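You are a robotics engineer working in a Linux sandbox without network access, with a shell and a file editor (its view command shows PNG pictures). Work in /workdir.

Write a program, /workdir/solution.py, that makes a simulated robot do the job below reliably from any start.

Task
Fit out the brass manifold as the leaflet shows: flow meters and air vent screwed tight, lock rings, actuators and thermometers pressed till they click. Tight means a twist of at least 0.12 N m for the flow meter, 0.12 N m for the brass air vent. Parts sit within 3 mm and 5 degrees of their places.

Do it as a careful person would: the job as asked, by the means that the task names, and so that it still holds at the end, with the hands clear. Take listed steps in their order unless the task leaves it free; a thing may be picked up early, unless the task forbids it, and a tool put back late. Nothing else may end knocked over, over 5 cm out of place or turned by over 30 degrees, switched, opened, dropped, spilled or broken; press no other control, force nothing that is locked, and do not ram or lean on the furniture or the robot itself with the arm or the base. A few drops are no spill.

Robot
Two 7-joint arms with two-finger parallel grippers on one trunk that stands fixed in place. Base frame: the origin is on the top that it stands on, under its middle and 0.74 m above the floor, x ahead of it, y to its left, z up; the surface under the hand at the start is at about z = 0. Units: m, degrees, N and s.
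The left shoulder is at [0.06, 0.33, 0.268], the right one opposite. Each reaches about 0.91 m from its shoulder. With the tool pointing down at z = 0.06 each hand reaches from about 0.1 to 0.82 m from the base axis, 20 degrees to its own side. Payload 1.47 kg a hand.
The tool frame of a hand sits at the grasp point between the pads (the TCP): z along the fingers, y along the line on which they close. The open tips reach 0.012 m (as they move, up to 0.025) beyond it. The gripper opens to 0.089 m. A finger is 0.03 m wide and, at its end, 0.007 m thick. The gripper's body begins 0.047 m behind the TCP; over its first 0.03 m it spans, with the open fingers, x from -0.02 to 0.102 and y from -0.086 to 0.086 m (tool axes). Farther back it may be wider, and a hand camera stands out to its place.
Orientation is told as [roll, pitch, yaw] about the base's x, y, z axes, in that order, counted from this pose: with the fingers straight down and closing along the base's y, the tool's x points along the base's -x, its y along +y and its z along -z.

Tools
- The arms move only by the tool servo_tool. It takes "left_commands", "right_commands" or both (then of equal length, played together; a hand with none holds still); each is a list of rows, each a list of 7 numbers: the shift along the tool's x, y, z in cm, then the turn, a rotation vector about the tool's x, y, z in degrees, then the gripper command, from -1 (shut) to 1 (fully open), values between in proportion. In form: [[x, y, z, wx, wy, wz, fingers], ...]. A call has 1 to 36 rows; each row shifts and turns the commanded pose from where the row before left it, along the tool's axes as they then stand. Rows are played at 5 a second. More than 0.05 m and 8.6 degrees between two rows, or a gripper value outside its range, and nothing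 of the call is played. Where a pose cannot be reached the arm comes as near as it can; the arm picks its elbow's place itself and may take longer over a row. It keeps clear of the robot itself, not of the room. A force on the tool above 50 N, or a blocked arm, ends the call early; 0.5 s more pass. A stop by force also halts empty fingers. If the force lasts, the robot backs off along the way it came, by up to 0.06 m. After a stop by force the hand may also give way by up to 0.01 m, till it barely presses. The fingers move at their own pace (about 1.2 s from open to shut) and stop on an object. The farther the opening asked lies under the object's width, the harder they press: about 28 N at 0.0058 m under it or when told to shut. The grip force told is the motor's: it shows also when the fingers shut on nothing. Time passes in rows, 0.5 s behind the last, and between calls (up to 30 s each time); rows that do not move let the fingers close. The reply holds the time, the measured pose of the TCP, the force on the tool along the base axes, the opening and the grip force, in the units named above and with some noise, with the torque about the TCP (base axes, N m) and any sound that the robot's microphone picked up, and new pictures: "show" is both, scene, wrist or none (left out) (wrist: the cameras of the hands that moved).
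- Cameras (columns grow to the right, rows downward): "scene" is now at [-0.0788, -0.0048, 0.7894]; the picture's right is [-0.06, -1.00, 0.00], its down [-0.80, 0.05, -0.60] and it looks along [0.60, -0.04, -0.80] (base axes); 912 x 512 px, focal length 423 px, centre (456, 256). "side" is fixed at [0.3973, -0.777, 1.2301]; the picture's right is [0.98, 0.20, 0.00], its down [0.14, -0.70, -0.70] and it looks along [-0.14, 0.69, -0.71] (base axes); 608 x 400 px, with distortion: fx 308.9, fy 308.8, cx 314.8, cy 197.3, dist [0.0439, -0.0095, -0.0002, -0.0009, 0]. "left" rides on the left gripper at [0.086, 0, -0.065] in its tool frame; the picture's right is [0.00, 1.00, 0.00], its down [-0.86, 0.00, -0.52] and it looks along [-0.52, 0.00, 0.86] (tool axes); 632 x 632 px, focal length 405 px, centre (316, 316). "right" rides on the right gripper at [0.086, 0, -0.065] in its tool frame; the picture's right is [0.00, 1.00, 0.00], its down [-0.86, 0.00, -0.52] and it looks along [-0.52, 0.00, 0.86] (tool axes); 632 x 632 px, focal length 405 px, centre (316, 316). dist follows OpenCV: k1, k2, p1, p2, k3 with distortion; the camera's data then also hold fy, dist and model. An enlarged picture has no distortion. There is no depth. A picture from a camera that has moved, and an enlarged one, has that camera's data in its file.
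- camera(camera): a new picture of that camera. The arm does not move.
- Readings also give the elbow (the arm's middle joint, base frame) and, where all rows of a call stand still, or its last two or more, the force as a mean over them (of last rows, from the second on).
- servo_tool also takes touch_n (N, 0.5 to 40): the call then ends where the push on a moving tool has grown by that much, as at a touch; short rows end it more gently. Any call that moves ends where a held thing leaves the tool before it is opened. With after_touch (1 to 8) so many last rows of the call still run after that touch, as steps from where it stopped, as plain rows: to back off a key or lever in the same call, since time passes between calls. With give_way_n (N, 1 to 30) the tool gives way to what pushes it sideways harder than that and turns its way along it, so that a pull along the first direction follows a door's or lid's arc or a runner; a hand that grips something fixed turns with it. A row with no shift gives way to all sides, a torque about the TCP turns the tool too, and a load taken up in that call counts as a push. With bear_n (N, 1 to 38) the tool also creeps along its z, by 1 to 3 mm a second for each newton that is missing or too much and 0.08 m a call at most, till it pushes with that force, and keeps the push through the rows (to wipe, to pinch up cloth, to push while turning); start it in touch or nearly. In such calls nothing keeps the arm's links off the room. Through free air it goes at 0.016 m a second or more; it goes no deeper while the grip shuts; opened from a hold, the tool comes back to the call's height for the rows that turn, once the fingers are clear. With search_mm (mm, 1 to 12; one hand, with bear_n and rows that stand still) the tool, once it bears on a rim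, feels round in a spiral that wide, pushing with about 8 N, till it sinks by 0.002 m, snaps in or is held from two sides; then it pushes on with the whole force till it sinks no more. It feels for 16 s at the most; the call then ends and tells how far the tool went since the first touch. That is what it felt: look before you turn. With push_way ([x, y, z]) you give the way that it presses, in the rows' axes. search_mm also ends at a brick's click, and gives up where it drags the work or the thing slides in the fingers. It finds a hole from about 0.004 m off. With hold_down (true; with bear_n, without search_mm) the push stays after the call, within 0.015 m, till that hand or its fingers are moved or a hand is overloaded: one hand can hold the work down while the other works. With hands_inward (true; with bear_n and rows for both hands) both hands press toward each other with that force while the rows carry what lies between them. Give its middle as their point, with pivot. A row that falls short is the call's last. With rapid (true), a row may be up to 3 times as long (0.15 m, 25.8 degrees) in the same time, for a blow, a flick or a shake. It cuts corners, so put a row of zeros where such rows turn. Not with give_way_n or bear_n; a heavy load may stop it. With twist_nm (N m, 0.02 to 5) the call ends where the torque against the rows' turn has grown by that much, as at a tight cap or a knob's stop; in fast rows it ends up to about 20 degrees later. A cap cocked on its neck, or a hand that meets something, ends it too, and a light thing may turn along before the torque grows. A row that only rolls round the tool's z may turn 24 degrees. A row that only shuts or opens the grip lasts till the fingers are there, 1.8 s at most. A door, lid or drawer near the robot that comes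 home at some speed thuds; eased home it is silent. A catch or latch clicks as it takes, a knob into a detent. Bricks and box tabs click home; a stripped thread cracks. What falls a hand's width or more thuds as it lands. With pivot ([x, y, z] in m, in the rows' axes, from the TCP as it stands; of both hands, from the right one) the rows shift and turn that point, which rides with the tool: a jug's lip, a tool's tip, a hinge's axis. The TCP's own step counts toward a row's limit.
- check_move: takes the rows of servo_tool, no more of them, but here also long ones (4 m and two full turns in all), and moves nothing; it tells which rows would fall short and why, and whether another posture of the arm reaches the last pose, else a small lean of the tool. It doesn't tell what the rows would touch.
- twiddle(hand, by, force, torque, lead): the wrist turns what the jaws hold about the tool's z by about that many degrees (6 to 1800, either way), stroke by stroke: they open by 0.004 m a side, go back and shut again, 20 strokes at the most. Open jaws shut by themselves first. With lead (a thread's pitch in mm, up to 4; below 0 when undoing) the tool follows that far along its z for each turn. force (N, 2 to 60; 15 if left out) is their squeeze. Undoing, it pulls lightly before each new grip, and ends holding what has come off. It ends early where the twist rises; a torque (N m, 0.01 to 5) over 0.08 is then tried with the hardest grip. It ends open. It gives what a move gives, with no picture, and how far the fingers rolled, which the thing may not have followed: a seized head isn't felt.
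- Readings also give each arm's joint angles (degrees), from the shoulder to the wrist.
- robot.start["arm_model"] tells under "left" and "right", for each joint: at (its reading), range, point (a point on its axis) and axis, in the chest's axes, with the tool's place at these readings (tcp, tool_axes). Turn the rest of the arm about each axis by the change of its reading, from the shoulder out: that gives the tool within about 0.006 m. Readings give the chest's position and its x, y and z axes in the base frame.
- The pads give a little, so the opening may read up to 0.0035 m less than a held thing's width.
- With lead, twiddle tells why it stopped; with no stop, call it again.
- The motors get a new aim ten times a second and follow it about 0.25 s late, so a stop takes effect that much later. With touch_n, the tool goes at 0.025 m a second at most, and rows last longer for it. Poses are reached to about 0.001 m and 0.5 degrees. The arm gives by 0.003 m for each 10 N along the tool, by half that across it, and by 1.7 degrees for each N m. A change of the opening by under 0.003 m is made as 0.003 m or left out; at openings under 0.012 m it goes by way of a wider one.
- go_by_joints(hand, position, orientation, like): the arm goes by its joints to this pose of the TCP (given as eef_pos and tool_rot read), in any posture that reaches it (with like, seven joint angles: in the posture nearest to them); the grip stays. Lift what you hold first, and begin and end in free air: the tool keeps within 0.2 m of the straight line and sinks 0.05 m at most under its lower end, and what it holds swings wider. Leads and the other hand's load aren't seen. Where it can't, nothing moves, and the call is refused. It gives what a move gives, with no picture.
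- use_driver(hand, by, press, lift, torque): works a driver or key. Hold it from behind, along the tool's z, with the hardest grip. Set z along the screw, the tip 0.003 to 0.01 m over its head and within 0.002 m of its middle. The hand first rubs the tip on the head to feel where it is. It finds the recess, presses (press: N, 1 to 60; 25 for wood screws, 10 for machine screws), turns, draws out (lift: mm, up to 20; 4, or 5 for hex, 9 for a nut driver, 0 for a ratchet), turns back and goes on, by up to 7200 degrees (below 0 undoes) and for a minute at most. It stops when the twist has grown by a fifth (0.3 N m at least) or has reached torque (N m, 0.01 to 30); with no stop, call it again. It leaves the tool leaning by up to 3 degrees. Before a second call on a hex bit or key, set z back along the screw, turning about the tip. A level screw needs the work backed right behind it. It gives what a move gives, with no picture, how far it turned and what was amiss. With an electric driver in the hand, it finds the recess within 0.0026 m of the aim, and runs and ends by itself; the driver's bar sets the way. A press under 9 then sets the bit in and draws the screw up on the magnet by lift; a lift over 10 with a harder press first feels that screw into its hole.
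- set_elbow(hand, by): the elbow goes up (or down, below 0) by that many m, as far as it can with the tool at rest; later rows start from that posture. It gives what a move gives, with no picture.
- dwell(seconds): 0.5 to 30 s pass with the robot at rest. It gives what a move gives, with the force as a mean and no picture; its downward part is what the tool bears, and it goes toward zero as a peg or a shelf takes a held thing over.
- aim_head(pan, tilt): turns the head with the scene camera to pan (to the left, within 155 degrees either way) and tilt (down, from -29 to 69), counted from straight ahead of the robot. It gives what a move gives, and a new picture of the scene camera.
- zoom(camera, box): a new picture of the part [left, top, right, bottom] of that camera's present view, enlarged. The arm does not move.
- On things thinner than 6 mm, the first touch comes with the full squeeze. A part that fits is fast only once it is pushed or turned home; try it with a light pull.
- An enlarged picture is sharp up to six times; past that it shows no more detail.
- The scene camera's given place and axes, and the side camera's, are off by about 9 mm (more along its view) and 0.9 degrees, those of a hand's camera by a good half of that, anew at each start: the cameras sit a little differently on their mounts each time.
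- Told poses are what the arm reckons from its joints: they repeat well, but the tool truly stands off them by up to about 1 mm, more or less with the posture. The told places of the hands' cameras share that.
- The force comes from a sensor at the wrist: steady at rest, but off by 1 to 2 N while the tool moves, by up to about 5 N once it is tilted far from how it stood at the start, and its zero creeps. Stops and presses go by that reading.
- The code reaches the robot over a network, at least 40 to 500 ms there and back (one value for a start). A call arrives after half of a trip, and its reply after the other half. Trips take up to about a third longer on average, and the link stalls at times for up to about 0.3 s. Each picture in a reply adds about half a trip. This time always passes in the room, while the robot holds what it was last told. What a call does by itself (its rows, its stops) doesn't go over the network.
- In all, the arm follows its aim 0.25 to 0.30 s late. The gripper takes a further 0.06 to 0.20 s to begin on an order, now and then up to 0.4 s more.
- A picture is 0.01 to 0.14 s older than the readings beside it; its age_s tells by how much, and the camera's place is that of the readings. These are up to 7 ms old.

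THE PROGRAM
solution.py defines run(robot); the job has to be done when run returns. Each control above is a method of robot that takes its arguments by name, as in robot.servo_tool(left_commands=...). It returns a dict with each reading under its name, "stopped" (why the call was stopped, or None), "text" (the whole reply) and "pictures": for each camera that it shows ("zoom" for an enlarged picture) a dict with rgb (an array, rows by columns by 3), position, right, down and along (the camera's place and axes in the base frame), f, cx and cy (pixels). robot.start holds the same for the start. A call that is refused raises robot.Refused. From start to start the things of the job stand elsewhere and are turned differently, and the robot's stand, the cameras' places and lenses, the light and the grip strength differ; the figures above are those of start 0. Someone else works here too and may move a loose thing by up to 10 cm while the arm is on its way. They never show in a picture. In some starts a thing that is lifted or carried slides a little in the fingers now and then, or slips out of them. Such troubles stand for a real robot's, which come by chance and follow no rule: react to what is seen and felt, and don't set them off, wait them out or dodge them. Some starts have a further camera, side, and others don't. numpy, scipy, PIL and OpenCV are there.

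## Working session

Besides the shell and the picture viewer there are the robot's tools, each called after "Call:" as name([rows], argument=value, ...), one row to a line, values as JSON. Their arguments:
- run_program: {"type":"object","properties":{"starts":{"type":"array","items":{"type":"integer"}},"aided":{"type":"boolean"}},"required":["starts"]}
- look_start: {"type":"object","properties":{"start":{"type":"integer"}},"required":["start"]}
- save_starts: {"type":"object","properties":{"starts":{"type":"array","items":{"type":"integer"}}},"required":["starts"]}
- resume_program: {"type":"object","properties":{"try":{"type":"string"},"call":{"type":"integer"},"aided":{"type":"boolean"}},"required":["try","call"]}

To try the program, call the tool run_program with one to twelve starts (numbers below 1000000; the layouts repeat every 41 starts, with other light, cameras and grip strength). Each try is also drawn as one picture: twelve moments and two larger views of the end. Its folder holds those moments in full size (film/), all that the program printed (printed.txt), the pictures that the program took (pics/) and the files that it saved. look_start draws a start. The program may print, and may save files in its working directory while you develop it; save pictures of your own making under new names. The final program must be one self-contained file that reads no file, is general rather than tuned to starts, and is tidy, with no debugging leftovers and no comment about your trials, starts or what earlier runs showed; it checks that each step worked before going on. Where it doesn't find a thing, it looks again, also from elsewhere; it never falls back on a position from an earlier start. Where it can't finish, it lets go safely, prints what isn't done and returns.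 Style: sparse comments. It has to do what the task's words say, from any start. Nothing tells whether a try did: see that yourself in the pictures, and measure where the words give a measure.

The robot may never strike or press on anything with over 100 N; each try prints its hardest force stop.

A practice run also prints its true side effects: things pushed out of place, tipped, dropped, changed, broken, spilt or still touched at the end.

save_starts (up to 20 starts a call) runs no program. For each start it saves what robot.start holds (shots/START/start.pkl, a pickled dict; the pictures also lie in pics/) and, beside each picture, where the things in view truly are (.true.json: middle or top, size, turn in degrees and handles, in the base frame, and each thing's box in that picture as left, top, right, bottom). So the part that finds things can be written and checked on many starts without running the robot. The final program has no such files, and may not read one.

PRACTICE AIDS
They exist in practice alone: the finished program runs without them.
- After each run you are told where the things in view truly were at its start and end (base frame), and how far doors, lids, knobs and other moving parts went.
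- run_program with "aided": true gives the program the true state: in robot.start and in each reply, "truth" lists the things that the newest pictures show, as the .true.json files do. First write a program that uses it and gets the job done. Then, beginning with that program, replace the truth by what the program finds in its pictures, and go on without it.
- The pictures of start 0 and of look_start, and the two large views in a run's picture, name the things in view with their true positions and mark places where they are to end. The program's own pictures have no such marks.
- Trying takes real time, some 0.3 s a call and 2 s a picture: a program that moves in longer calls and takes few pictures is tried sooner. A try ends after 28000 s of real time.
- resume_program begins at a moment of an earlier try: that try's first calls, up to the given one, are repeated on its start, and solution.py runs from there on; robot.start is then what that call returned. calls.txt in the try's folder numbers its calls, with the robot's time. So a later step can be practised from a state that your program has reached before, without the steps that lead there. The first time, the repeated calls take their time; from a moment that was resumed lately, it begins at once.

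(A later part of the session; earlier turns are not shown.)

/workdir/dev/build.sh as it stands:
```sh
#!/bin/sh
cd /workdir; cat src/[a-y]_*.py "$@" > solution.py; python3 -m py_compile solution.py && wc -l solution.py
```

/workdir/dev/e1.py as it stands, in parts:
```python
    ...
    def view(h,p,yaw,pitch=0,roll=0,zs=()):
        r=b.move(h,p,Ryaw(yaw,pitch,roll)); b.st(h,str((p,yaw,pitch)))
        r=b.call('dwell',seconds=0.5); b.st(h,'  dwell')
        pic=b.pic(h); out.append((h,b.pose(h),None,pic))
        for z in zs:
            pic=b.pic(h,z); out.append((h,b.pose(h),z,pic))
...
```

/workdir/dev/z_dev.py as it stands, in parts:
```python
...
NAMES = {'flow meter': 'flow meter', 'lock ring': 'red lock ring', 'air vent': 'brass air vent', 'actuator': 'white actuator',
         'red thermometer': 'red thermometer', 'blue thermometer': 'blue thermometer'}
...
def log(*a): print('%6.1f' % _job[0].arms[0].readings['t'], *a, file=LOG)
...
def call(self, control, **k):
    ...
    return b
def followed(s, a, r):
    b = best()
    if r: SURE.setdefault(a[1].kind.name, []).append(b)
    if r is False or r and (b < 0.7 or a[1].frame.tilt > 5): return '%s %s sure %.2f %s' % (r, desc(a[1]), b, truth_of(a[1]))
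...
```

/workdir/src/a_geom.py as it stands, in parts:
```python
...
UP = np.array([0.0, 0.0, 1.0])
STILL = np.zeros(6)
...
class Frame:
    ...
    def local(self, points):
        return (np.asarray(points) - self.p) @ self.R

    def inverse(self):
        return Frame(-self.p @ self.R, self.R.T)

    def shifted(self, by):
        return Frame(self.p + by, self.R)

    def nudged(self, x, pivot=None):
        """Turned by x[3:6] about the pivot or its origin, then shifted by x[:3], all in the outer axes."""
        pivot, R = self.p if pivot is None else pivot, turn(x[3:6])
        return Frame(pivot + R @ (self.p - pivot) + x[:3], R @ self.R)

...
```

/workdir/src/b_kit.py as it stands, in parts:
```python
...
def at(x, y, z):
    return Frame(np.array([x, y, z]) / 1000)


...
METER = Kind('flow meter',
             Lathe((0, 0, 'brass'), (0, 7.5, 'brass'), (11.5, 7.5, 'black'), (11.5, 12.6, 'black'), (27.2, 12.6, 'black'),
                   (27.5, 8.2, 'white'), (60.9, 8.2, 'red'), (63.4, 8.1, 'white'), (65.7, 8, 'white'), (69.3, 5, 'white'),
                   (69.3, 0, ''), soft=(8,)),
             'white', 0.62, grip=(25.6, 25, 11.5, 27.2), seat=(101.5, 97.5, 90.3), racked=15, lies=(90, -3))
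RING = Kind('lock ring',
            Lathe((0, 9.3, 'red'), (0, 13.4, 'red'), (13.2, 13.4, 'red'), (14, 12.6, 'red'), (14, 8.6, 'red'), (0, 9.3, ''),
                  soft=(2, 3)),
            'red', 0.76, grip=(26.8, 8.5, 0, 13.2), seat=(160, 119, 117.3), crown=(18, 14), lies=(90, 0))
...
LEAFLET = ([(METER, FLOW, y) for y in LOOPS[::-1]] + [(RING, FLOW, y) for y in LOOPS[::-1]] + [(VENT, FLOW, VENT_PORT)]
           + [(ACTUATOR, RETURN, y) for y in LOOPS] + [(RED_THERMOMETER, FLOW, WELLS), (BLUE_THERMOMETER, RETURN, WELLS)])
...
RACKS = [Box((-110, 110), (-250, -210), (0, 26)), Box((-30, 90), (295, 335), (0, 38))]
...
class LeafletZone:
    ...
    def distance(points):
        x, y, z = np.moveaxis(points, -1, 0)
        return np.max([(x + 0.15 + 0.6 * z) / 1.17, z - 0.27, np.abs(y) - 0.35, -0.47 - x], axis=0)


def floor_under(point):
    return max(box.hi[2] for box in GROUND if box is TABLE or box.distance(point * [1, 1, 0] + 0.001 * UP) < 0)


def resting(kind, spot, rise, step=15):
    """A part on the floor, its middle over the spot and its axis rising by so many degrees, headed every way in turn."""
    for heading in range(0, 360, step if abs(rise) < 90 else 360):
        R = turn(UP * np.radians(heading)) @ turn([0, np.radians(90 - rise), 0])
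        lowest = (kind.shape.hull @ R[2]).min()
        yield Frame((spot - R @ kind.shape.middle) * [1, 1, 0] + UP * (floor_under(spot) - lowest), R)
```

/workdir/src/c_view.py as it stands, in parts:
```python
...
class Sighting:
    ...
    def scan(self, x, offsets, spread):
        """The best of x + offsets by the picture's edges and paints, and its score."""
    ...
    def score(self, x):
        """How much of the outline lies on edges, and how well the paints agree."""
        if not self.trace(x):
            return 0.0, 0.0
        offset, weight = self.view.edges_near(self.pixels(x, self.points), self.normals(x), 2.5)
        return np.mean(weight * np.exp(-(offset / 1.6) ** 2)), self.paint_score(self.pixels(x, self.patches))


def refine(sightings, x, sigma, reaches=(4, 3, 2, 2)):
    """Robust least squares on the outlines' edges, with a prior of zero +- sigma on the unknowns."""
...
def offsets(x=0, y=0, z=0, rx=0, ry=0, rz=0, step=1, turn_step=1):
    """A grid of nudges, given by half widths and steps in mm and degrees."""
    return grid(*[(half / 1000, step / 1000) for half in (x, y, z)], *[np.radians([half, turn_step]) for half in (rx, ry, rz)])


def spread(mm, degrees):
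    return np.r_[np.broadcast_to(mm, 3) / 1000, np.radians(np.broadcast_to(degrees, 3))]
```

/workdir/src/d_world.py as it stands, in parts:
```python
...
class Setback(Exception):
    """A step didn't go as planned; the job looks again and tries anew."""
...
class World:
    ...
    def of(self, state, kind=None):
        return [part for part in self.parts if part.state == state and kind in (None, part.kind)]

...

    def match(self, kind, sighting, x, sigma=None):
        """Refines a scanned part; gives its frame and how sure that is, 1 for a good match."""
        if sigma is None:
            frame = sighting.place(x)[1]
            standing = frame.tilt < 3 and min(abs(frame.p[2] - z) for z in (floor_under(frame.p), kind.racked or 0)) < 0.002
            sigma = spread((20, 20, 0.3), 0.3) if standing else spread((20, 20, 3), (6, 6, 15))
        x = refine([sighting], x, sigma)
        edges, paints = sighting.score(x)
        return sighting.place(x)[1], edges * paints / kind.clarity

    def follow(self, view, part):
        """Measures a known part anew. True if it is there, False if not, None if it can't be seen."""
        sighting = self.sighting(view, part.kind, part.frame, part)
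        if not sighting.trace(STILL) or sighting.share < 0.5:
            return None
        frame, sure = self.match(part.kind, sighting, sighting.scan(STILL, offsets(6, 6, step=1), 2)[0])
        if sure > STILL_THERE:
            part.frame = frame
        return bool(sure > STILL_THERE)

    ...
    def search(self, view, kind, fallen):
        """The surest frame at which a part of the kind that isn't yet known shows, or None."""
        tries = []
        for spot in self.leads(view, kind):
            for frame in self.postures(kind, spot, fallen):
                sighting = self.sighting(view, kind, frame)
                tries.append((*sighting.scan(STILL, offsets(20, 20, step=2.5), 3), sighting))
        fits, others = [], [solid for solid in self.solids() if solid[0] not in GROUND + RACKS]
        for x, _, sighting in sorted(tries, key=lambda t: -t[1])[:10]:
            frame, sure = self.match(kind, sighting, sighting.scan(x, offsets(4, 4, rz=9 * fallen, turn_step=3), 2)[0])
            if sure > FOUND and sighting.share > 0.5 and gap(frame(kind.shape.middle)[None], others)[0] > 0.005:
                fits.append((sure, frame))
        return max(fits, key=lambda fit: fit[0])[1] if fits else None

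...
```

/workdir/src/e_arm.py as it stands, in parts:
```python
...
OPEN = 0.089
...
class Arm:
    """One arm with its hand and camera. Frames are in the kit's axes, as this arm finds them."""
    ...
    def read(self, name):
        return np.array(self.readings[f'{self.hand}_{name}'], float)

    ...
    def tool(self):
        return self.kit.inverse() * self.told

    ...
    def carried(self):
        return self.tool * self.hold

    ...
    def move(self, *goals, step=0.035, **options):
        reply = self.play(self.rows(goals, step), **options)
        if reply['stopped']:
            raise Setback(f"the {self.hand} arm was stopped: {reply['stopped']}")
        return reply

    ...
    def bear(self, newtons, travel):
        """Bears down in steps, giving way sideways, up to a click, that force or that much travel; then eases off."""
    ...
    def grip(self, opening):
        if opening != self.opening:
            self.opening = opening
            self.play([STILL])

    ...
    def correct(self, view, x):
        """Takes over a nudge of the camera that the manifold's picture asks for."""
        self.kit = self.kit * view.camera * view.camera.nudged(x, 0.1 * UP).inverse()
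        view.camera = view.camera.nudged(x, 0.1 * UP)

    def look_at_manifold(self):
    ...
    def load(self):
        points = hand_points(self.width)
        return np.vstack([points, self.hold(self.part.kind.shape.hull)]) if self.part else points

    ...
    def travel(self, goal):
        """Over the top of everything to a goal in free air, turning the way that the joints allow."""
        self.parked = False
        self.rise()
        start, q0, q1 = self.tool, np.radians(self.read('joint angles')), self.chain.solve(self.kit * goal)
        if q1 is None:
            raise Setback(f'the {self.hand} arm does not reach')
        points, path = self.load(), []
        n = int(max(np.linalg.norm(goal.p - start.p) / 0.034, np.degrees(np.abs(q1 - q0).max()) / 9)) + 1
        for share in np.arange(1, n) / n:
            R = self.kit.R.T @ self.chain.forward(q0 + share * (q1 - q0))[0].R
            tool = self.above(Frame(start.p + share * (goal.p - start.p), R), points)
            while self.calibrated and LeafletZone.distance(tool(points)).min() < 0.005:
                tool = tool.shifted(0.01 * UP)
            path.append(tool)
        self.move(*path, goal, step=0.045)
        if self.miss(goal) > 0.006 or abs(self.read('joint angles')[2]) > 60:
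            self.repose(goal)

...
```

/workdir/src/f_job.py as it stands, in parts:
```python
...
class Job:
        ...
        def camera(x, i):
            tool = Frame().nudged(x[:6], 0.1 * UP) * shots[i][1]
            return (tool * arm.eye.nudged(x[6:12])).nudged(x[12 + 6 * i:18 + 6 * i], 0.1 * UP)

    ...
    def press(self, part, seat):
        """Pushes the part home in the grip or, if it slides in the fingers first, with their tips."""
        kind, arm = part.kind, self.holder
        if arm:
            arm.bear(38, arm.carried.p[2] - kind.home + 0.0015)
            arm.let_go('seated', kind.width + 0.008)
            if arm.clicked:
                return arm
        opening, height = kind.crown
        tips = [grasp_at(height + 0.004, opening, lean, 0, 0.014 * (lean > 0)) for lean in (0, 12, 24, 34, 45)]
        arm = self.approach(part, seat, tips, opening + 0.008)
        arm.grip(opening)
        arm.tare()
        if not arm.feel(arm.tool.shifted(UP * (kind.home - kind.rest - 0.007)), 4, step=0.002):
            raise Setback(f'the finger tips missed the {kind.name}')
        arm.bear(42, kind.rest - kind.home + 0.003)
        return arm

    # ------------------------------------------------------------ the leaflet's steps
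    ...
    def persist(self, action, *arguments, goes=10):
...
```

```bash
cd /workdir && python3 - <<'E'
import re
def sub(f,a,b):
    s=open(f).read(); assert s.count(a)==1,(f,a,s.count(a)); open(f,'w').write(s.replace(a,b))
sub('src/e_arm.py','''        self.kit = self.kit * view.camera * view.camera.nudged(x, 0.1 * UP).inverse()
        view.camera = view.camera.nudged(x, 0.1 * UP)
''','''        nudge = Frame().nudged(x, 0.1 * UP)
        self.kit, view.camera = self.kit * nudge.inverse(), nudge * view.camera
''')
sub('src/f_job.py','''        arm.bear(42, kind.rest - kind.home + 0.003)
''','''        arm.bear(42, kind.rest - kind.home + 0.003)
        arm.grip(opening + 0.008)
''')
sub('src/e_arm.py','''        self.move(*path, goal, step=0.045)
''','''        self.move(*path, goal, step=0.02 if self.part else 0.045)
''')
sub('src/b_kit.py','''def resting(kind, spot''','''def standing_height(kind, point):
    racked = kind.racked and any(rack.distance(point * [1, 1, 0] + 0.02 * UP) < 0 for rack in RACKS)
    return kind.racked if racked else floor_under(point)


def resting(kind, spot''')
sub('src/d_world.py','''        if sigma is None:
            frame = sighting.place(x)[1]
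            standing = frame.tilt < 3 and min(abs(frame.p[2] - z) for z in (floor_under(frame.p), kind.racked or 0)) < 0.002
            sigma = spread((20, 20, 0.3), 0.3) if standing else spread((20, 20, 3), (6, 6, 15))
        x = refine([sighting], x, sigma)
        edges, paints = sighting.score(x)
        return sighting.place(x)[1], edges * paints / kind.clarity
''','''        x = refine([sighting], x, sigma)
        edges, paints = sighting.score(x)
        return sighting.place(x)[1], edges * paints / kind.clarity

    def match_loose(self, view, kind, frame, part=None):
        """The same for a part near this frame, which either stands on what is under it or lies anyhow."""
        sigma, drop = spread((10, 10, 3), (6, 6, 15)), standing_height(kind, frame.p) - frame.p[2]
        if frame.tilt < 3 and abs(drop) < 0.009:
            ray = frame(kind.shape.middle) - view.camera.p
            frame, sigma = Frame(frame.p + ray * drop / ray[2]), spread((10, 10, 0.3), 0.3)
        sighting = self.sighting(view, kind, frame, part)
        return self.match(kind, sighting, sighting.scan(STILL, offsets(4, 4, rz=9 * (frame.tilt > 3), turn_step=3), 2)[0], sigma)
''')
sub('src/d_world.py','def match(self, kind, sighting, x, sigma=None):','def match(self, kind, sighting, x, sigma):')
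sub('src/d_world.py','''        frame, sure = self.match(part.kind, sighting, sighting.scan(STILL, offsets(6, 6, step=1), 2)[0])
''','''        frame, sure = self.match_loose(view, part.kind, part.frame, part)
''')
sub('src/d_world.py','''            frame, sure = self.match(kind, sighting, sighting.scan(x, offsets(4, 4, rz=9 * fallen, turn_step=3), 2)[0])
''','''            frame, sure = self.match_loose(view, kind, sighting.place(x)[1])
''')
E
cat dev/v2.py | head -70; grep -h "SURE" runs/011_*/log.txt | cut -c1-330 | head -4; python3 -c "
import json;d=json.load(open('shots/0/pics/000_scene.true.json')) if 0 else 0"; ls shots | head -3; ls shots/0
```

```text
exec(open('/workdir/dev/rec.py').read())
def kit_true(r):
    T=[t for t in r['truth'] if t['name']=='manifold kit board']
    return T and T[0]
def true_parts(r,K):
    out=[]
    for t in r['truth']:
        if t['name'] in TRUE and t['tilt']<4:
            k=TRUE[t['name']]; c=K.local(np.array(t['centre']))
            out.append((k,Frame([c[0],c[1],t['foot_top_z'][0]])))
    return out
def per_paint(s,x):
    if not len(s.paints): return {}
    v=s.view.sample(s.view.paints,s.pixels(x,s.patches),s.paints)
    return {PAINTS[p]:(round(float(v[s.paints==p].mean()),2),int((s.paints==p).sum())) for p in np.unique(s.paints)}
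def features(s,x):
    if not s.trace(x): return None
    uv,n=s.pixels(x,s.points),s.normals(x)
    layer=np.rint(np.arctan2(n[:,1],n[:,0])*8/np.pi).astype(int)%8
    return dict(near=s.view.edges_near(uv,n,2.5),em=s.view.sample(s.view.edge_map(1),uv,layer),em2=s.view.sample(s.view.edge_map(2),uv,layer),
        inner=s.view.sample(s.view.edge_map(1).max(-1),s.pixels(x,s.patches)),paints=s.paints,pv=s.view.sample(s.view.paints,s.pixels(x,s.patches)),
        tints=s.view.sample(s.view.tints(),s.pixels(x,s.patches)),px=s.view.focal/s.view.camera.local(s.place(x)[1].p)[2])
if __name__=='__main__':
  out=[]
  for run in sys.argv[1:]:
    R=load(run); seen=set()
    for i,r in enumerate(R):
        if i<5 or 'calibrate' in r['who'] or 'find_kit' in r['who']: continue
        key=(r['hand'],)+tuple(np.round(r['told'][0]/0.01))
        if key in seen: continue
        seen.add(key)
        v=mkview(r); K=Frame(*r['kit']); w=World(); w.wood=r['wood']
        TP=true_parts(r,K)
        held=r['held'] and Frame(*r['kit']).inverse()*Frame(*r['told'])*Frame(*r['held'][1])
        for k,f in TP:
            if held and np.linalg.norm(held.p-f.p)<0.01: continue
            w.parts.append(Part(k,f))
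        w.balance(v)
        for p in w.parts:
            s=w.sighting(v,p.kind,p.frame,p)
            if not s.trace(np.zeros(6)) or s.share<0.3: continue
            x=s.scan(np.zeros(6),offsets(3,3,step=1),2)[0]
            x=refine([s],x,spread((20,20,0.3),0.5)); e,pt=s.score(x)
            out.append(dict(run=run,i=i,true=True,kind=p.kind.name,e=e,pt=pt,pp=per_paint(s,x),share=s.share,n=len(s.points),d=v.camera.local(p.middle)[2],x=x[:3],p=p.frame.p,F=(s.place(x)[1].p,s.place(x)[1].R),feat=features(s,x)))
        if r['who'][-1]=='survey' or i%5==0:
          w0=World(); w0.wood=w.wood
          for kind in KINDS:
            w0.parts=[p for p in w.parts if p.kind is kind or p.frame.p[2]>0.08]
            for fallen in (False,True):
                tries=[]
                for spot in w0.leads(v,kind)[:12]:
                    for frame in w0.postures(kind,spot,fallen)[::2 if fallen else 1]:
                        s=w0.sighting(v,kind,frame); tries.append((*s.scan(np.zeros(6),offsets(20,20,step=2.5),3),s))
                for x,_,s in sorted(tries,key=lambda t:-t[1])[:3]:
                    x=s.scan(x,offsets(4,4,rz=9*fallen,step=1,turn_step=3),2)[0]
                    x=refine([s],x,spread((20,20,2),(6,6,15)) if fallen else spread((20,20,0.3),0.5)); e,pt=s.score(x)
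                    if s.share>0.4 and e>0:
                        f=s.place(x)[1]
                        out.append(dict(run=run,i=i,true=False,fallen=fallen,kind=kind.name,e=e,pt=pt,pp=per_paint(s,x),share=s.share,n=len(s.points),d=v.camera.local(f.p)[2],p=f.p,axis=f.axis,F=(f.p,f.R),feat=features(s,x)))
    pickle.dump(out,open(f'/tmp/sc_{run}.pkl','wb'))
1113.3 SURE {'flow meter': [0.79, 0.86, 0.97], 'lock ring': [0.82, 0.93, 1.01], 'air vent': [0.71, 0.73, 0.91], 'actuator': [0.8, 0.86, 1.01], 'blue thermometer': [0.92, 0.93, 1.05], 'red thermometer': [0.97, 0.98, 1.05]}
1121.0 SURE {'flow meter': [0.66, 0.88, 1.02], 'lock ring': [0.92, 1.0, 1.06], 'air vent': [0.72, 0.78, 1.03], 'actuator': [0.78, 0.8, 0.96], 'blue thermometer': [0.95, 0.96, 1.01], 'red thermometer': [0.95, 0.96, 0.99]}
1097.7 SURE {'flow meter': [0.67, 0.77, 0.91], 'lock ring': [0.74, 0.92, 0.97], 'air vent': [0.55, 0.6, 0.87], 'actuator': [0.75, 0.85, 0.99], 'red thermometer': [0.93, 0.96, 1.01], 'blue thermometer': [1.01, 1.02, 1.05]}
1198.3 SURE {'flow meter': [0.66, 0.85, 0.97], 'lock ring': [0.86, 0.99, 1.04], 'air vent': [0.62, 0.65, 0.9], 'actuator': [0.81, 0.83, 1.02], 'blue thermometer': [0.95, 0.96, 1.04], 'red thermometer': [0.96, 0.98, 1.05]}
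0
1
10
pics
start.pkl
```

```bash
cd /workdir && python3 - <<'E'
def sub(f,a,b):
    s=open(f).read(); assert s.count(a)==1,(f,a,s.count(a)); open(f,'w').write(s.replace(a,b))
s=open('src/d_world.py').read()
a=s.index('    def match_loose'); b=s.index('    def follow')
s=s[:a]+'''    def match_loose(self, view, kind, frame, part=None):
        """The same for a part near this frame: standing on what is under it or, if that fits badly, lying anyhow."""
        drop, ray = standing_height(kind, frame.p) - frame.p[2], frame(kind.shape.middle) - view.camera.p
        best = frame, 0
        if frame.tilt < 8 and abs(drop) < 0.009:
            sighting = self.sighting(view, kind, Frame(frame.p + ray * drop / ray[2]), part)
            best = self.match(kind, sighting, sighting.scan(STILL, offsets(6, 6), 2)[0], spread((10, 10, 0.3), 0.3))
        if best[1] < 0.75:
            sighting = self.sighting(view, kind, frame, part)
            x = sighting.scan(STILL, offsets(5, 5, rz=9, turn_step=3), 2)[0]
            free = self.match(kind, sighting, x, spread((10, 10, 3), (8, 8, 15)))
            best = free if free[1] > best[1] + 0.15 else best
        return best

'''+s[b:]
open('src/d_world.py','w').write(s)
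E
cat > dev/z_drop.py <<'E'


# ================================================================ development: deliberate drops
DROP = dict(left=None, kinds=None)
_rng = [None]
_play = Arm.play
def play(self, rows, **options):
    if self.part and DROP['left'] is not None and options.get('show') is None and self.carried.p[2] > 0 and any(np.any(r) for r in rows):
        if DROP['left'] >= len(rows):
            DROP['left'] -= len(rows)
        else:
            n, DROP['left'] = DROP['left'], None
            part = self.part
            f0, f1 = 2 * self.opening / OPEN - 1, 2 * (part.kind.width + 0.012) / OPEN - 1
            rr = [[float(v) for v in (*row[:3] * 100, *np.degrees(row[3:]), f0 if i < n else f1)] for i, row in enumerate((list(rows) + [STILL] * 4)[:n + 4])][:36]
            self.call('servo_tool', **{f'{self.hand}_commands': rr, 'show': 'none'})
            at_ = self.carried.p * 1000
            try:
                self.call('servo_tool', **{f'{self.hand}_commands': [[0, 0, 0, 0, 0, 0, 1.0]], 'show': 'none'})
                self.move(self.tool.shifted(UP * 0.0)) if False else None
            finally:
                self.part = None
                part.frame, part.state = self.tool * self.hold, 'lost'
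                self.opening = OPEN
                self.robot.dwell(seconds=2)
                T = self.robot.camera(camera='scene').get('truth', [])
                known = [p for p in self.world.parts if p is not part and p.kind is part.kind]
                for t in T:
                    if t['name'] == NAMES[part.kind.name]:
                        c = self.kit.local(np.array(t['centre']))
                        if all(np.linalg.norm(c - p.middle) > 0.012 for p in known):
                            log('DROPPED', part.kind.name, 'from', at_.round(), 'to', (c * 1000).round(), 'tilt', t['tilt'])
                            break
                else:
                    log('DROPPED', part.kind.name, 'from', at_.round(), 'to NOWHERE')
            raise Setback('deliberate drop')
    return _play(self, rows, **options)
Arm.play = play
GIVEN_UP = []
def missing(self, kind):
    return sum(step[0] is kind for step in LEAFLET) - GIVEN_UP.count(kind) > sum(part.kind is kind and part.state != 'lost' for part in self.parts)
World.missing = missing
_insert = Job.insert
def job_run(self):
    rng = np.random.default_rng(int(abs(self.arms[0].readings['left_eef_pos'][0]) * 1e5))
    self.persist(self.prepare, goes=3)
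    empty = []
    for kind, x, y in LEAFLET:
        if kind is RING and y in empty or not any(p.kind is kind and p.state != 'fast' for p in self.world.parts):
            continue
        DROP['left'] = int(rng.integers(0, 24))
        ok = self.persist(self.fit, kind, at(x, y, 1000 * kind.rest), goes=5)
        log('RESULT', kind.name, ok)
        DROP['left'] = None
        if not ok:
            self.persist(self.set_down, goes=2)
            if kind is METER: empty.append(y)
            for p in self.world.of('lost', kind) + self.world.of('seated', kind) + [p for p in self.world.of('loose', kind) if p.frame.tilt > 8][:1]:
                GIVEN_UP.append(kind)
                if p.state == 'lost': self.world.parts.remove(p)
                else: p.state, p.kind = 'junk', copy.copy(p.kind)
    for arm in self.arms: self.persist(arm.park, goes=2)
import copy
Job.run = job_run
E
dev/build.sh dev/z_dev.py dev/z_drop.py
```

```text
1572 solution.py
```

Call:
run_program(starts=[0,10,22,32], aided=true)

```text
start 0: the program ran to its end; ended at 968 s after 410 calls; force stops 0; side effects: none; picture: runs/012_start0/film.png
truly, at the start (base frame, m): red lock ring middle [0.55, -0.305, 0.019], turned 90.0 degrees; flow meter middle [0.56, -0.23, 0.05], turned 90.0 degrees; flow meter middle [0.5, -0.23, 0.05], turned 90.0 degrees; white actuator middle [0.395, 0.225, 0.039], turned 90.0 degrees; red lock ring middle [0.485, -0.305, 0.019], turned 90.0 degrees; red lock ring middle [0.42, -0.305, 0.019], turned 90.0 degrees; brass air vent middle [0.38, -0.23, 0.047], turned 90.0 degrees; flow meter middle [0.44, -0.23, 0.05], turned 90.0 degrees; white actuator middle [0.555, 0.225, 0.039], turned 90.0 degrees; red thermometer middle [0.54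, 0.315, 0.036], turned 90.0 degrees; white actuator middle [0.475, 0.225, 0.039], turned 90.0 degrees; blue thermometer middle [0.46, 0.315, 0.036], turned 90.0 degrees; brass manifold middle [0.47, -0.004, 0.061], turned 90.0 degrees; manifold leaflet middle [0.177, 0.005, 0.133], turned 84.0 degrees; manifold kit board middle [0.47, 0.0, 0.019], turned 90.0 degrees
truly, at the end (base frame, m): red lock ring middle [0.55, -0.305, 0.019], turned 90.0 degrees; flow meter middle [0.478, -0.115, 0.028], turned 15.0 degrees; flow meter middle [0.415, 0.05, 0.125], turned 118.0 degrees; white actuator middle [0.525, 0.0, 0.122], turned 115.0 degrees; red lock ring middle [0.415, 0.05, 0.124], turned 142.0 degrees; red lock ring middle [0.487, -0.194, 0.026], turned 140.0 degrees; brass air vent middle [0.312, -0.059, 0.018], turned -170.0 degrees; flow meter middle [0.473, 0.048, 0.028], turned -120.0 degrees; white actuator middle [0.525, 0.05, 0.122], turned 34.0 degrees; red thermometer middle [0.415, -0.116, 0.107], turned 40.0 degrees; white actuator middle [0.525, -0.05, 0.122], turned 116.0 degrees; blue thermometer middle [0.477, 0.117, 0.029], turned 155.0 degrees
Setback: deliberate drop.
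Setback: deliberate drop.
Setback: no flow meter is to be found that a hand can take.
Setback: no flow meter is to be found that a hand can take.
Setback: no flow meter is to be found that a hand can take.
Setback: no flow meter is to be found that a hand can take.
Setback: no flow meter is to be found that a hand can take.
Setback: no flow meter is to be found that a hand can take.
Setback: no flow meter is to be found that a hand can take.
Setback: no flow meter is to be found that a hand can take.
Setback: no flow meter is to be found that a hand can take.
Setback: deliberate drop.
Setback: deliberate drop.
Setback: no air vent is to be found that a hand can take.
Setback: no air vent is to be found that a hand can take.
Setback: no air vent is to be found that a hand can take.
Setback: no air vent is to be found that a hand can take.
Setback: deliberate drop.
Setback: deliberate drop.
Setback: deliberate drop.
Setback: deliberate drop.
Setback: deliberate drop.
Setback: no blue thermometer is to be found that a hand can take.
Setback: no blue thermometer is to be found that a hand can take.
Setback: no blue thermometer is to be found that a hand can take.
Setback: no blue thermometer is to be found that a hand can take.
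t 967.9 cpu 213

start 10: the program ran to its end; ended at 1628 s after 482 calls; force stops 0; side effects: actuator on the floor; air vent was dropped, not set down; actuator was dropped, not set down; actuator was dropped, not set down; picture: runs/012_start10/film.png
truly, at the start (base frame, m): red lock ring middle [0.65, -0.305, 0.019], turned 90.0 degrees; flow meter middle [0.66, -0.23, 0.05], turned 90.0 degrees; flow meter middle [0.6, -0.23, 0.05], turned 90.0 degrees; white actuator middle [0.495, 0.225, 0.039], turned 90.0 degrees; red lock ring middle [0.585, -0.305, 0.019], turned 90.0 degrees; red lock ring middle [0.52, -0.305, 0.019], turned 90.0 degrees; brass air vent middle [0.48, -0.23, 0.047], turned 90.0 degrees; flow meter middle [0.54, -0.23, 0.05], turned 90.0 degrees; white actuator middle [0.655, 0.225, 0.039], turned 90.0 degrees; red thermometer middle [0.64, 0.315, 0.036], turned 90.0 degrees; white actuator middle [0.575, 0.225, 0.039], turned 90.0 degrees; blue thermometer middle [0.56, 0.315, 0.036], turned 90.0 degrees; manifold leaflet middle [0.255, 0.038, 0.133], turned 82.0 degrees; brass manifold middle [0.57, -0.004, 0.061], turned 90.0 degrees; manifold kit board middle [0.57, 0.0, 0.019], turned 90.0 degrees
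truly, at the end (base frame, m): red lock ring middle [0.65, -0.262, 0.025], turned -94.0 degrees; flow meter middle [0.557, -0.185, 0.024], turned -99.0 degrees; flow meter middle [0.514, 0.05, 0.125], turned 113.0 degrees; white actuator middle [0.576, 0.046, 0.037], turned 54.0 degrees; red lock ring middle [0.514, 0.05, 0.124], turned 116.0 degrees; red lock ring middle [0.519, -0.228, 0.033], turned 97.0 degrees; brass air vent middle [0.514, 0.116, 0.122], turned -157.0 degrees; flow meter middle [0.515, 0.0, 0.125], turned 153.0 degrees; white actuator middle [0.984, -0.041, -0.719], turned -160.0 degrees; red thermometer middle [0.515, -0.116, 0.107], turned 124.0 degrees; white actuator middle [0.625, -0.05, 0.122], turned 69.0 degrees; blue thermometer middle [0.562, 0.133, 0.032], turned 97.0 degrees
Setback: deliberate drop.
Setback: deliberate drop.
Setback: deliberate drop.
Setback: no flow meter is to be found that a hand can take.
Setback: no flow meter is to be found that a hand can take.
Setback: no flow meter is to be found that a hand can take.
Setback: no flow meter is to be found that a hand can take.
Setback: deliberate drop.
Setback: deliberate drop.
Setback: no lock ring is to be found that a hand can take.
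Setback: no lock ring is to be found that a hand can take.
Setback: no lock ring is to be found that a hand can take.
Setback: no lock ring is to be found that a hand can take.
Setback: deliberate drop.
Setback: the actuator is no longer where it was.
Setback: deliberate drop.
Setback: deliberate drop.
Setback: no actuator is to be found that a hand can take.
Setback: no actuator is to be found that a hand can take.
Setback: no actuator is to be found that a hand can take.
Setback: no actuator is to be found that a hand can take.
Setback: no actuator is to be found that a hand can take.
Setback: no actuator is to be found that a hand can take.
Setback: no actuator is to be found that a hand can take.
Setback: no actuator is to be found that a hand can take.
Setback: no actuator is to be found that a hand can take.
Setback: deliberate drop.
Setback: deliberate drop.
Setback: no blue thermometer is to be found that a hand can take.
Setback: no blue thermometer is to be found that a hand can take.
Setback: no blue thermometer is to be found that a hand can take.
Setback: no blue thermometer is to be found that a hand can take.
t 1627.6 cpu 949

start 22: the program ran to its end; ended at 2052 s after 524 calls; force stops 0; side effects: none; picture: runs/012_start22/film.png
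truly, at the start (base frame, m): red lock ring middle [0.75, -0.305, 0.019], turned 90.0 degrees; flow meter middle [0.76, -0.23, 0.05], turned 90.0 degrees; flow meter middle [0.7, -0.23, 0.05], turned 90.0 degrees; white actuator middle [0.595, 0.225, 0.039], turned 90.0 degrees; red lock ring middle [0.685, -0.305, 0.019], turned 90.0 degrees; red lock ring middle [0.62, -0.305, 0.019], turned 90.0 degrees; brass air vent middle [0.58, -0.23, 0.047], turned 90.0 degrees; flow meter middle [0.64, -0.23, 0.05], turned 90.0 degrees; white actuator middle [0.755, 0.225, 0.039], turned 90.0 degrees; red thermometer middle [0.74, 0.315, 0.036], turned 90.0 degrees; white actuator middle [0.675, 0.225, 0.039], turned 90.0 degrees; blue thermometer middle [0.66, 0.315, 0.036], turned 90.0 degrees; manifold leaflet middle [0.389, 0.073, 0.133], turned 83.0 degrees
truly, at the end (base frame, m): red lock ring middle [0.75, -0.305, 0.019], turned 90.0 degrees; flow meter middle [0.692, -0.052, 0.045], turned -119.0 degrees; flow meter middle [0.615, 0.05, 0.125], turned 103.0 degrees; white actuator middle [0.725, -0.05, 0.122], turned -12.0 degrees; red lock ring middle [0.615, 0.05, 0.124], turned 121.0 degrees; red lock ring middle [0.615, -0.082, 0.096], turned 107.0 degrees; brass air vent middle [0.615, 0.116, 0.122], turned 125.0 degrees; flow meter middle [0.516, 0.13, 0.012], turned 179.0 degrees; white actuator middle [0.788, 0.052, 0.035], turned 91.0 degrees; red thermometer middle [0.615, -0.116, 0.107], turned 81.0 degrees; white actuator middle [0.725, 0.0, 0.122], turned 20.0 degrees; blue thermometer middle [0.74, 0.244, 0.028], turned -180.0 degrees; manifold leaflet middle [0.389, 0.073, 0.133], turned 83.0 degrees
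Setback: deliberate drop.
Setback: deliberate drop.
Setback: no flow meter is to be found that a hand can take.
Setback: no flow meter is to be found that a hand can take.
Setback: no flow meter is to be found that a hand can take.
Setback: no flow meter is to be found that a hand can take.
Setback: no flow meter is to be found that a hand can take.
Setback: no flow meter is to be found that a hand can take.
Setback: no flow meter is to be found that a hand can take.
Setback: no flow meter is to be found that a hand can take.
Setback: no flow meter is to be found that a hand can take.
Setback: deliberate drop.
Setback: deliberate drop.
Setback: the air vent is no longer where it was.
Setback: deliberate drop.
Setback: deliberate drop.
Setback: deliberate drop.
Setback: no actuator is to be found that a hand can take.
Setback: no actuator is to be found that a hand can take.
Setback: no actuator is to be found that a hand can take.
Setback: no actuator is to be found that a hand can take.
Setback: deliberate drop.
Setback: the red thermometer had to be laid anew.
Setback: the red thermometer is no longer where it was.
Setback: deliberate drop.
Setback: no blue thermometer is to be found that a hand can take.
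Setback: no blue thermometer is to be found that a hand can take.
Setback: no blue thermometer is to be found that a hand can take.
Setback: no blue thermometer is to be found that a hand can take.
t 2052.2 cpu 1134

start 32: the program ran to its end; ended at 1009 s after 395 calls; force stops 0; side effects: actuator on the floor; picture: runs/012_start32/film.png
truly, at the start (base frame, m): red lock ring middle [0.746, 0.103, 0.019], turned 135.0 degrees; flow meter middle [0.7, 0.163, 0.05], turned 135.0 degrees; flow meter middle [0.658, 0.12, 0.05], turned 135.0 degrees; white actuator middle [0.262, 0.368, 0.039], turned 135.0 degrees; red lock ring middle [0.7, 0.057, 0.019], turned 135.0 degrees; red lock ring middle [0.654, 0.011, 0.019], turned 135.0 degrees; brass air vent middle [0.573, 0.035, 0.047], turned 135.0 degrees; flow meter middle [0.615, 0.078, 0.05], turned 135.0 degrees; white actuator middle [0.375, 0.481, 0.039], turned 135.0 degrees; red thermometer middle [0.301, 0.534, 0.036], turned 135.0 degrees; white actuator middle [0.318, 0.424, 0.039], turned 135.0 degrees; blue thermometer middle [0.244, 0.477, 0.036], turned 135.0 degrees; manifold leaflet middle [0.307, -0.019, 0.133], turned 121.0 degrees; brass manifold middle [0.476, 0.259, 0.061], turned 135.0 degrees; manifold kit board middle [0.474, 0.262, 0.019], turned 135.0 degrees
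truly, at the end (base frame, m): red lock ring middle [0.746, 0.103, 0.019], turned 135.0 degrees; flow meter middle [0.618, 0.142, 0.029], turned 23.0 degrees; flow meter middle [0.4, 0.258, 0.125], turned 137.0 degrees; white actuator middle [0.241, 0.261, 0.021], turned -118.0 degrees; red lock ring middle [0.7, 0.057, 0.019], turned 135.0 degrees; red lock ring middle [0.399, 0.258, 0.124], turned -13.0 degrees; brass air vent middle [0.399, 0.148, 0.03], turned 178.0 degrees; flow meter middle [0.563, 0.12, 0.025], turned -86.0 degrees; white actuator middle [0.299, 1.243, -0.719], turned -75.0 degrees; red thermometer middle [0.517, 0.141, 0.107], turned 65.0 degrees; white actuator middle [0.548, 0.265, 0.122], turned 100.0 degrees; blue thermometer middle [0.595, 0.218, 0.107], turned 71.0 degrees; brass manifold middle [0.477, 0.259, 0.061], turned 135.0 degrees; manifold kit board middle [0.474, 0.262, 0.019], turned 135.0 degrees
Setback: deliberate drop.
Setback: deliberate drop.
Setback: the flow meter is no longer where it was.
Setback: no flow meter is to be found that a hand can take.
Setback: no flow meter is to be found that a hand can take.
Setback: no flow meter is to be found that a hand can take.
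Setback: no flow meter is to be found that a hand can take.
Setback: no flow meter is to be found that a hand can take.
Setback: no flow meter is to be found that a hand can take.
Setback: no flow meter is to be found that a hand can take.
Setback: no flow meter is to be found that a hand can take.
Setback: deliberate drop.
Setback: deliberate drop.
Setback: no air vent is to be found that a hand can take.
Setback: no air vent is to be found that a hand can take.
Setback: no air vent is to be found that a hand can take.
Setback: no air vent is to be found that a hand can take.
Setback: deliberate drop.
Setback: deliberate drop.
Setback: no actuator is to be found that a hand can take.
Setback: no actuator is to be found that a hand can take.
Setback: no actuator is to be found that a hand can take.
Setback: no actuator is to be found that a hand can take.
Setback: no actuator is to be found that a hand can take.
Setback: no actuator is to be found that a hand can take.
Setback: no actuator is to be found that a hand can take.
Setback: no actuator is to be found that a hand can take.
Setback: no actuator is to be found that a hand can take.
Setback: deliberate drop.
Setback: deliberate drop.
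t 1009.2 cpu 297
```

```bash
cd /workdir; for s in 0 10 22 32; do echo "== $s"; grep "DROPPED\|RESULT\|== search.*fallen=True.*t[0-9]\|== pick.*lean [^0]\|plan_relay" runs/012_start$s/log.txt | cut -c1-210 | awk '!seen[substr($0,8,60)]++ || /RESULT/'; done
```

```text
== 0
 109.4 DROPPED flow meter from [-48. -13. 125.] to [ 3. 48. 28.] tilt 97
 114.8 == search 21.2s flow meter fallen=True sure 0.91 [31.7 30.4 32.1] t96 true-believed [ 0.8  1.1 -0.7] true tilt 97
 246.9 RESULT flow meter True
 275.9 DROPPED flow meter from [  3. -89. 175.] to [  10. -127.   28.] tilt 97
 281.5 == search 21.2s flow meter fallen=True sure 0.90 [  43.1 -124.8   32.7] t97 true-believed [ 0.6  0.7 -0.8] true tilt 97
 281.5 == plan_relay 1.4s none
 281.5 == plan_relay 1.1s none
 281.5 == plan_relay 1.3s none
 281.5 == plan_relay 1.5s none
 281.5 RESULT flow meter False
 281.5 == plan_relay 1.2s none
 281.5 RESULT flow meter False
 338.9 DROPPED lock ring from [-52. -95. 174.] to [  17. -195.   26.] tilt 90
 344.4 == search 0.7s lock ring fallen=True sure 1.08 [  22.5 -189.4   24.6] t90 true-believed [-0.6  1.2  1. ] true tilt 90
 438.2 RESULT lock ring True
 468.6 DROPPED air vent from [-57.  69. 175.] to [-157.  -61.   18.] tilt 87
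 480.5 == search 5.3s air vent fallen=True sure 1.32 [-158.8  -89.6   16.7] t85 true-believed [-0.2 -0.7 -1. ] true tilt 87
 480.5 RESULT air vent False
 523.9 DROPPED actuator from [-25. 114. 176.] to [ 21. 190.  33.] tilt 91
 529.3 == search 20.0s actuator fallen=True sure 1.00 [ 48.6 185.8  34.3] t89 true-believed [-0.4  0.1 -1.4] true tilt 91
 606.1 RESULT actuator True
 606.1 == pick actuator [ 48.7 186.   33.3] t90 right [16.3  0.  34.7] t112  [ 14.5 191.8  49.6] t158 lean 68 depth 6 side 0 open 57
 640.2 DROPPED actuator from [ 48. 185. 197.] to [ 39. 190.  33.] tilt 91
 656.1 == search 28.1s actuator fallen=True sure 1.02 [ 65.9 189.7  32.7] t89 true-believed [-0.6  0.7 -0.4] true tilt 91
 656.1 == pick actuator [ 65.9 189.7  32.7] t89 right [14.6  0.  37.8] t124  [ 28.5 191.1  48. ] t147 lean 56 depth 6 side -0 open 57
 758.0 RESULT actuator True
 793.3 DROPPED actuator from [ 55.  50. 155.] to [ 55.  51. 123.] tilt 0
 824.6 RESULT actuator True
 844.3 DROPPED red thermometer from [ 69. 315.  35.] to [ 69. 316.  36.] tilt 0
 911.7 RESULT red thermometer True
 940.8 DROPPED blue thermometer from [ 39.  -0. 174.] to [  6. 117.  29.] tilt 48
 946.6 == search 3.8s blue thermometer fallen=True sure 0.90 [ 17.4 122.9  18.8] t49 true-believed [-0.1 -0.  -0.6] true tilt 48
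 946.6 == plan_relay 1.6s none
 946.6 == plan_relay 1.7s none
 946.6 RESULT blue thermometer False
== 10
 117.5 DROPPED flow meter from [ -39. -136.  124.] to [ -58. -203.   32.] tilt 71
 258.9 == search 17.6s flow meter fallen=True sure 0.77 [ -50.4 -168.1   20.4] t80 true-believed [ 1.6 -2.4  5.6] true tilt 71
 391.7 RESULT flow meter True
 399.6 == search 16.1s flow meter fallen=True sure 0.82 [ -51.3 -168.9   20.9] t79 true-believed [ 0.2 -0.2  4.5] true tilt 72
 445.7 DROPPED flow meter from [  90. -231.  174.] to [  17. -178.   24.] tilt 97
 452.0 == search 28.2s flow meter fallen=True sure 1.12 [  42.  -154.4   25.9] t95 true-believed [ 1.  -1.   1.4] true tilt 97
 452.0 == pick flow meter [ -50.9 -169.3   22.3] t74 left [20.9  0.  32.2] t101  [ -56.7 -193.6   51.4] t175 lean 79 depth 3 side 3 open 40
 659.7 RESULT flow meter True
 659.7 == plan_relay 1.2s [-134.6 -340.    25.9] t93
 659.7 == pick flow meter [  43.6 -154.7   28.9] t98 right [18.9  0.  25. ] t90  [  23.  -172.8   44.1] t172 lean 90 depth 6 side -0 open 40
 687.2 DROPPED flow meter from [  42. -155.  166.] to [ -13. -185.   24.] tilt 97
 701.1 == search 19.8s flow meter fallen=True sure 1.00 [  16.  -166.6   26.1] t95 true-believed [-0.  -0.5  0.8] true tilt 97
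 701.1 == plan_relay 0.9s none
 701.1 RESULT flow meter False
 759.0 DROPPED lock ring from [ -52. -176.  175.] to [ -51. -228.   33.] tilt 0
 829.1 RESULT lock ring True
 854.0 DROPPED lock ring from [  79. -305.  174.] to [  80. -262.   25.] tilt 141
 864.6 == search 1.2s lock ring fallen=True sure 0.62 [  84.4 -261.7   25.2] t85 true-believed [ 2.3  0.1 -1.1] true tilt 141
 864.6 == plan_relay 0.1s none
 864.6 == plan_relay 0.3s none
 864.6 RESULT lock ring False
 894.4 DROPPED air vent from [ -91. -230.  174.] to [ -91. -269.   33.] tilt 100
 900.5 == search 2.5s air vent fallen=True sure 0.92 [ -92.8 -238.1   38.3] t101 true-believed [-0.2 -0.5  0.3] true tilt 100
 900.5 == pick air vent [ -92.8 -238.1   38.3] t101 right [15.1  0.  43.1] t124  [ -90.2 -283.2   45.2] t136 lean 56 depth 6 side -0 open 52
1108.5 RESULT air vent True
1140.6 DROPPED actuator from [ 48. -35. 174.] to [ 6. 46. 37.] tilt 91
1154.4 == search 24.6s actuator fallen=True sure 0.93 [32.1 41.6 34.5] t87 true-believed [ 0.7 -1.   1.4] true tilt 91
1249.8 RESULT actuator True
1281.2 DROPPED actuator from [ 59.  16. 174.] to [ 414.  -41. -719.] tilt 91
1401.2 == plan_relay 1.5s none
1401.2 == plan_relay 23.7s none
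1401.2 == plan_relay 23.6s none
1401.2 == plan_relay 25.5s none
1401.2 == plan_relay 1.4s none
1401.2 == plan_relay 21.7s none
1401.2 RESULT actuator False
1401.2 == plan_relay 21.0s none
1401.2 == plan_relay 20.9s none
1401.2 == plan_relay 20.5s none
1401.2 == plan_relay 19.9s none
1401.2 RESULT actuator False
1459.1 DROPPED red thermometer from [ 39. 207. 175.] to [ 53. 251.  25.] tilt 48
1465.2 == search 1.8s red thermometer fallen=True sure 0.88 [ 53.7 240.4  13.1] t48 true-believed [-0.7 -0.9  1.2] true tilt 48
1555.3 RESULT red thermometer True
1555.3 == pick blue thermometer [ -9.5 315.1  20.1] t0 left [ 3.5  0.  43.5] t169  [-12.9 315.1  63.5] t169 lean 11 depth 6 side 0 open 55
1588.8 DROPPED blue thermometer from [ 27.  84. 176.] to [ -8. 133.  32.] tilt 180
1594.6 == search 2.4s blue thermometer fallen=True sure 0.86 [ -8.3 134.4  48.6] t177 true-believed [ 0.1 -1.1  0.1] true tilt 180
1594.6 == plan_relay 13.0s none
1594.6 == plan_relay 12.9s none
1594.6 == plan_relay 13.6s none
1594.6 == plan_relay 13.3s none
1594.6 RESULT blue thermometer False
== 22
 134.6 DROPPED flow meter from [-55.  50. 125.] to [-53.  26. 125.] tilt 0
 454.9 RESULT flow meter True
 454.9 == pick flow meter [  89.2 -230.2   14.6] t0 right [ 3.7  0.  43.5] t169  [  85.5 -230.9   58.1] t169 lean 11 depth 6 side 0 open 40
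 508.9 DROPPED flow meter from [-56.   0. 174.] to [ 20. -53.  46.] tilt 42
 522.9 == search 22.5s flow meter fallen=True sure 1.12 [-158.8   96.5   13.9] t96 true-believed [-0.  -1.4  0.9] true tilt 97
 665.6 == plan_relay 0.1s none
 665.6 == plan_relay 15.1s none
 665.6 == plan_relay 16.4s none
 665.6 == plan_relay 15.4s none
 665.6 == plan_relay 16.5s none
 665.6 RESULT flow meter False
 665.6 == plan_relay 16.0s none
 665.6 == plan_relay 15.9s none
 665.6 == plan_relay 16.3s none
 665.6 RESULT flow meter False
 732.0 DROPPED lock ring from [-55. -31. 174.] to [-56. -82.  96.] tilt 0
1150.9 RESULT lock ring True
1150.9 == pick air vent [ -90.3 -231.    15. ] t0 right [ 3.5  0.  50.8] t169  [ -93.7 -231.6   65.7] t169 lean 11 depth 6 side 0 open 52
1186.2 DROPPED air vent from [ -91. -229.  175.] to [ -93. -230.   47.] tilt 0
1193.0 == pick air vent [ -88.  -228.3    7.8] t4 right [ 3.5  0.  50.8] t169  [ -94.8 -230.1   58.2] t165 lean 11 depth 6 side 0 open 52
1215.1 == pick air vent [ -91.6 -230.1   14.9] t0 right [ 3.5  0.  50.8] t169  [ -95.1 -230.7   65.7] t169 lean 11 depth 6 side 0 open 52
1365.3 RESULT air vent True
1365.3 == pick actuator [-74.9 224.9  12. ] t0 left [ 6.7  0.  44.3] t158  [-81.6 223.7  56.3] t157 lean 23 depth 6 side -0 open 57
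1401.0 DROPPED actuator from [-76. 225. 175.] to [-110.  213.   39.] tilt 0
1407.7 == pick actuator [-109.8  213.6   12. ] t0 right [ 3.4  0.  45.3] t169  [-112.5  211.4   57.2] t169 lean 11 depth 6 side 0 open 57
1517.8 RESULT actuator True
1517.8 == pick actuator [  4.7 226.1  12.1] t0 left [ 6.7  0.  44.3] t158  [ -1.9 227.2  56.3] t158 lean 23 depth 6 side -0 open 57
1556.3 DROPPED actuator from [  4. 225. 150.] to [ -0. 227.  39.] tilt 0
1562.7 == pick actuator [  0.2 227.6  12. ] t0 left [ 6.7  0.  44.3] t158  [ -6.5 227.6  56.2] t158 lean 23 depth 6 side -0 open 57
1658.1 RESULT actuator True
1658.1 == pick actuator [ 84.3 225.7  12. ] t0 left [ 3.4  0.  45.3] t169  [ 81.  226.2  57.3] t169 lean 11 depth 6 side 0 open 57
1698.8 DROPPED actuator from [ 55.  51. 155.] to [117.  52.  33.] tilt 95
1706.0 == search 20.4s actuator fallen=True sure 1.08 [90.7 53.8 35.2] t96 true-believed [-0.2 -0.3  0.6] true tilt 95
1706.0 == plan_relay 0.5s none
1706.0 RESULT actuator False
1706.0 == pick red thermometer [ 69.8 315.6  20.1] t0 left [ 3.5  0.  43.5] t169  [ 66.5 315.4  63.6] t169 lean 11 depth 6 side 0 open 55
1766.5 DROPPED red thermometer from [ 30. 177. 175.] to [ 30. 150.  31.] tilt 180
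1773.5 == search 2.5s red thermometer fallen=True sure 0.87 [ 31.3 150.3  49. ] t177 true-believed [-0.4 -0.4 -1.5] true tilt 180
1773.5 == plan_relay 8.9s [-83.8 240.   32.3] t90
1773.5 == pick red thermometer [ 31.3 150.3  49. ] t177 left [-10.6   0.    4.5] t56  [ 25.8 159.4  44.6] t124 lean -124 depth 3 side 12 open 55
1861.6 == plan_relay 1.1s [-88.9 240.   14.6] t43
1861.6 == pick red thermometer [-83.6 240.2  29.3] t90 left [-17.5   0.   29.5] t101  [-113.2  240.2   46.6] t168 lean -79 depth 6 side -0 open 55
1875.8 == search 1.9s red thermometer fallen=True sure 0.89 [-106.1  240.    13. ] t47 true-believed [ 0.2 -0.2  0.4] true tilt 48
1875.8 == pick red thermometer [-106.1  240.    13. ] t47 left [-12.6   0.   38.6] t135  [-125.8  241.2   48.5] t178 lean -45 depth 6 side -0 open 55
1972.3 RESULT red thermometer True
1972.3 == pick blue thermometer [ -9.9 315.1  20.1] t0 left [ 9.9  0.  40.8] t146  [-17.5 321.4  60.9] t146 lean 34 depth 6 side -0 open 55
2011.4 DROPPED blue thermometer from [ 18. 131. 175.] to [ 70. 245.  27.] tilt 180
2018.8 == search 2.3s blue thermometer fallen=True sure 0.80 [ 69.8 243.3  43.9] t177 true-believed [-0.5 -0.  -0.2] true tilt 180
2018.8 == plan_relay 26.0s none
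2018.8 == plan_relay 25.1s none
2018.8 == plan_relay 27.2s none
2018.8 == plan_relay 25.6s none
2018.8 RESULT blue thermometer False
== 32
 119.3 DROPPED flow meter from [ -29. -230.  125.] to [ -37. -164.   25.] tilt 91
 124.5 == search 18.3s flow meter fallen=True sure 1.15 [  -8.3 -183.5   26.8] t90 true-believed [-0.1  0.4 -1.5] true tilt 91
 262.0 RESULT flow meter True
 288.5 DROPPED flow meter from [-14. -63. 174.] to [  19. -187.   29.] tilt 80
 293.5 == search 24.6s flow meter fallen=True sure 0.84 [  37.2 -154.3   28.5] t91 true-believed [-1.2 -2.6  1. ] true tilt 80
 293.5 == pick flow meter [  37.2 -154.3   28.5] t91 left [19.9  0.  34.7] t124  [  19.8 -184.7   47.8] t145 lean 56 depth 3 side -3 open 40
 331.3 == plan_relay 0.6s none
 331.3 == plan_relay 1.0s none
 331.3 == plan_relay 0.7s none
 331.3 RESULT flow meter False
 331.3 == plan_relay 0.9s none
 331.3 RESULT flow meter False
 376.5 DROPPED lock ring from [ -50. -191.  174.] to [ -47. -295.   19.] tilt 180
 488.3 RESULT lock ring True
 517.4 DROPPED air vent from [-62.  23. 175.] to [-134.  -27.   30.] tilt 88
 522.4 == search 3.3s air vent fallen=True sure 1.01 [-109.1   -7.    29.1] t88 true-believed [-0.2 -0.1 -0.1] true tilt 88
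 522.4 == plan_relay 1.2s none
 522.4 == plan_relay 1.3s none
 522.4 RESULT air vent False
 522.4 == pick actuator [-74.9 225.2  12. ] t0 left [ 3.4  0.  45.3] t169  [-71.9 226.9  57.3] t169 lean 11 depth 6 side 0 open 57
 567.1 DROPPED actuator from [-19. 116. 177.] to [-165.  164.   21.] tilt 91
 579.7 == search 17.6s actuator fallen=True sure 1.06 [-158.2  138.    20.2] t90 true-believed [-0.2  0.   1. ] true tilt 91
 655.2 RESULT actuator True
 681.8 DROPPED actuator from [ 63.  48. 175.] to [ 553.  796. -719.] tilt 91
 782.2 == search 20.7s actuator fallen=True sure 0.75 [  67.1 -161.9   33.4] t81 true-believed [-10.4  85.7  84.6] true tilt 0
 782.2 == plan_relay 1.4s none
 782.2 == plan_relay 0.8s none
 782.2 RESULT actuator False
 782.2 RESULT actuator False
 836.5 DROPPED red thermometer from [ 68. 315. 129.] to [ 69. 316.  36.] tilt 0
 910.3 RESULT red thermometer True
 933.8 DROPPED blue thermometer from [-11. 315. 174.] to [-12. 316.  36.] tilt 0
1006.3 RESULT blue thermometer True
```

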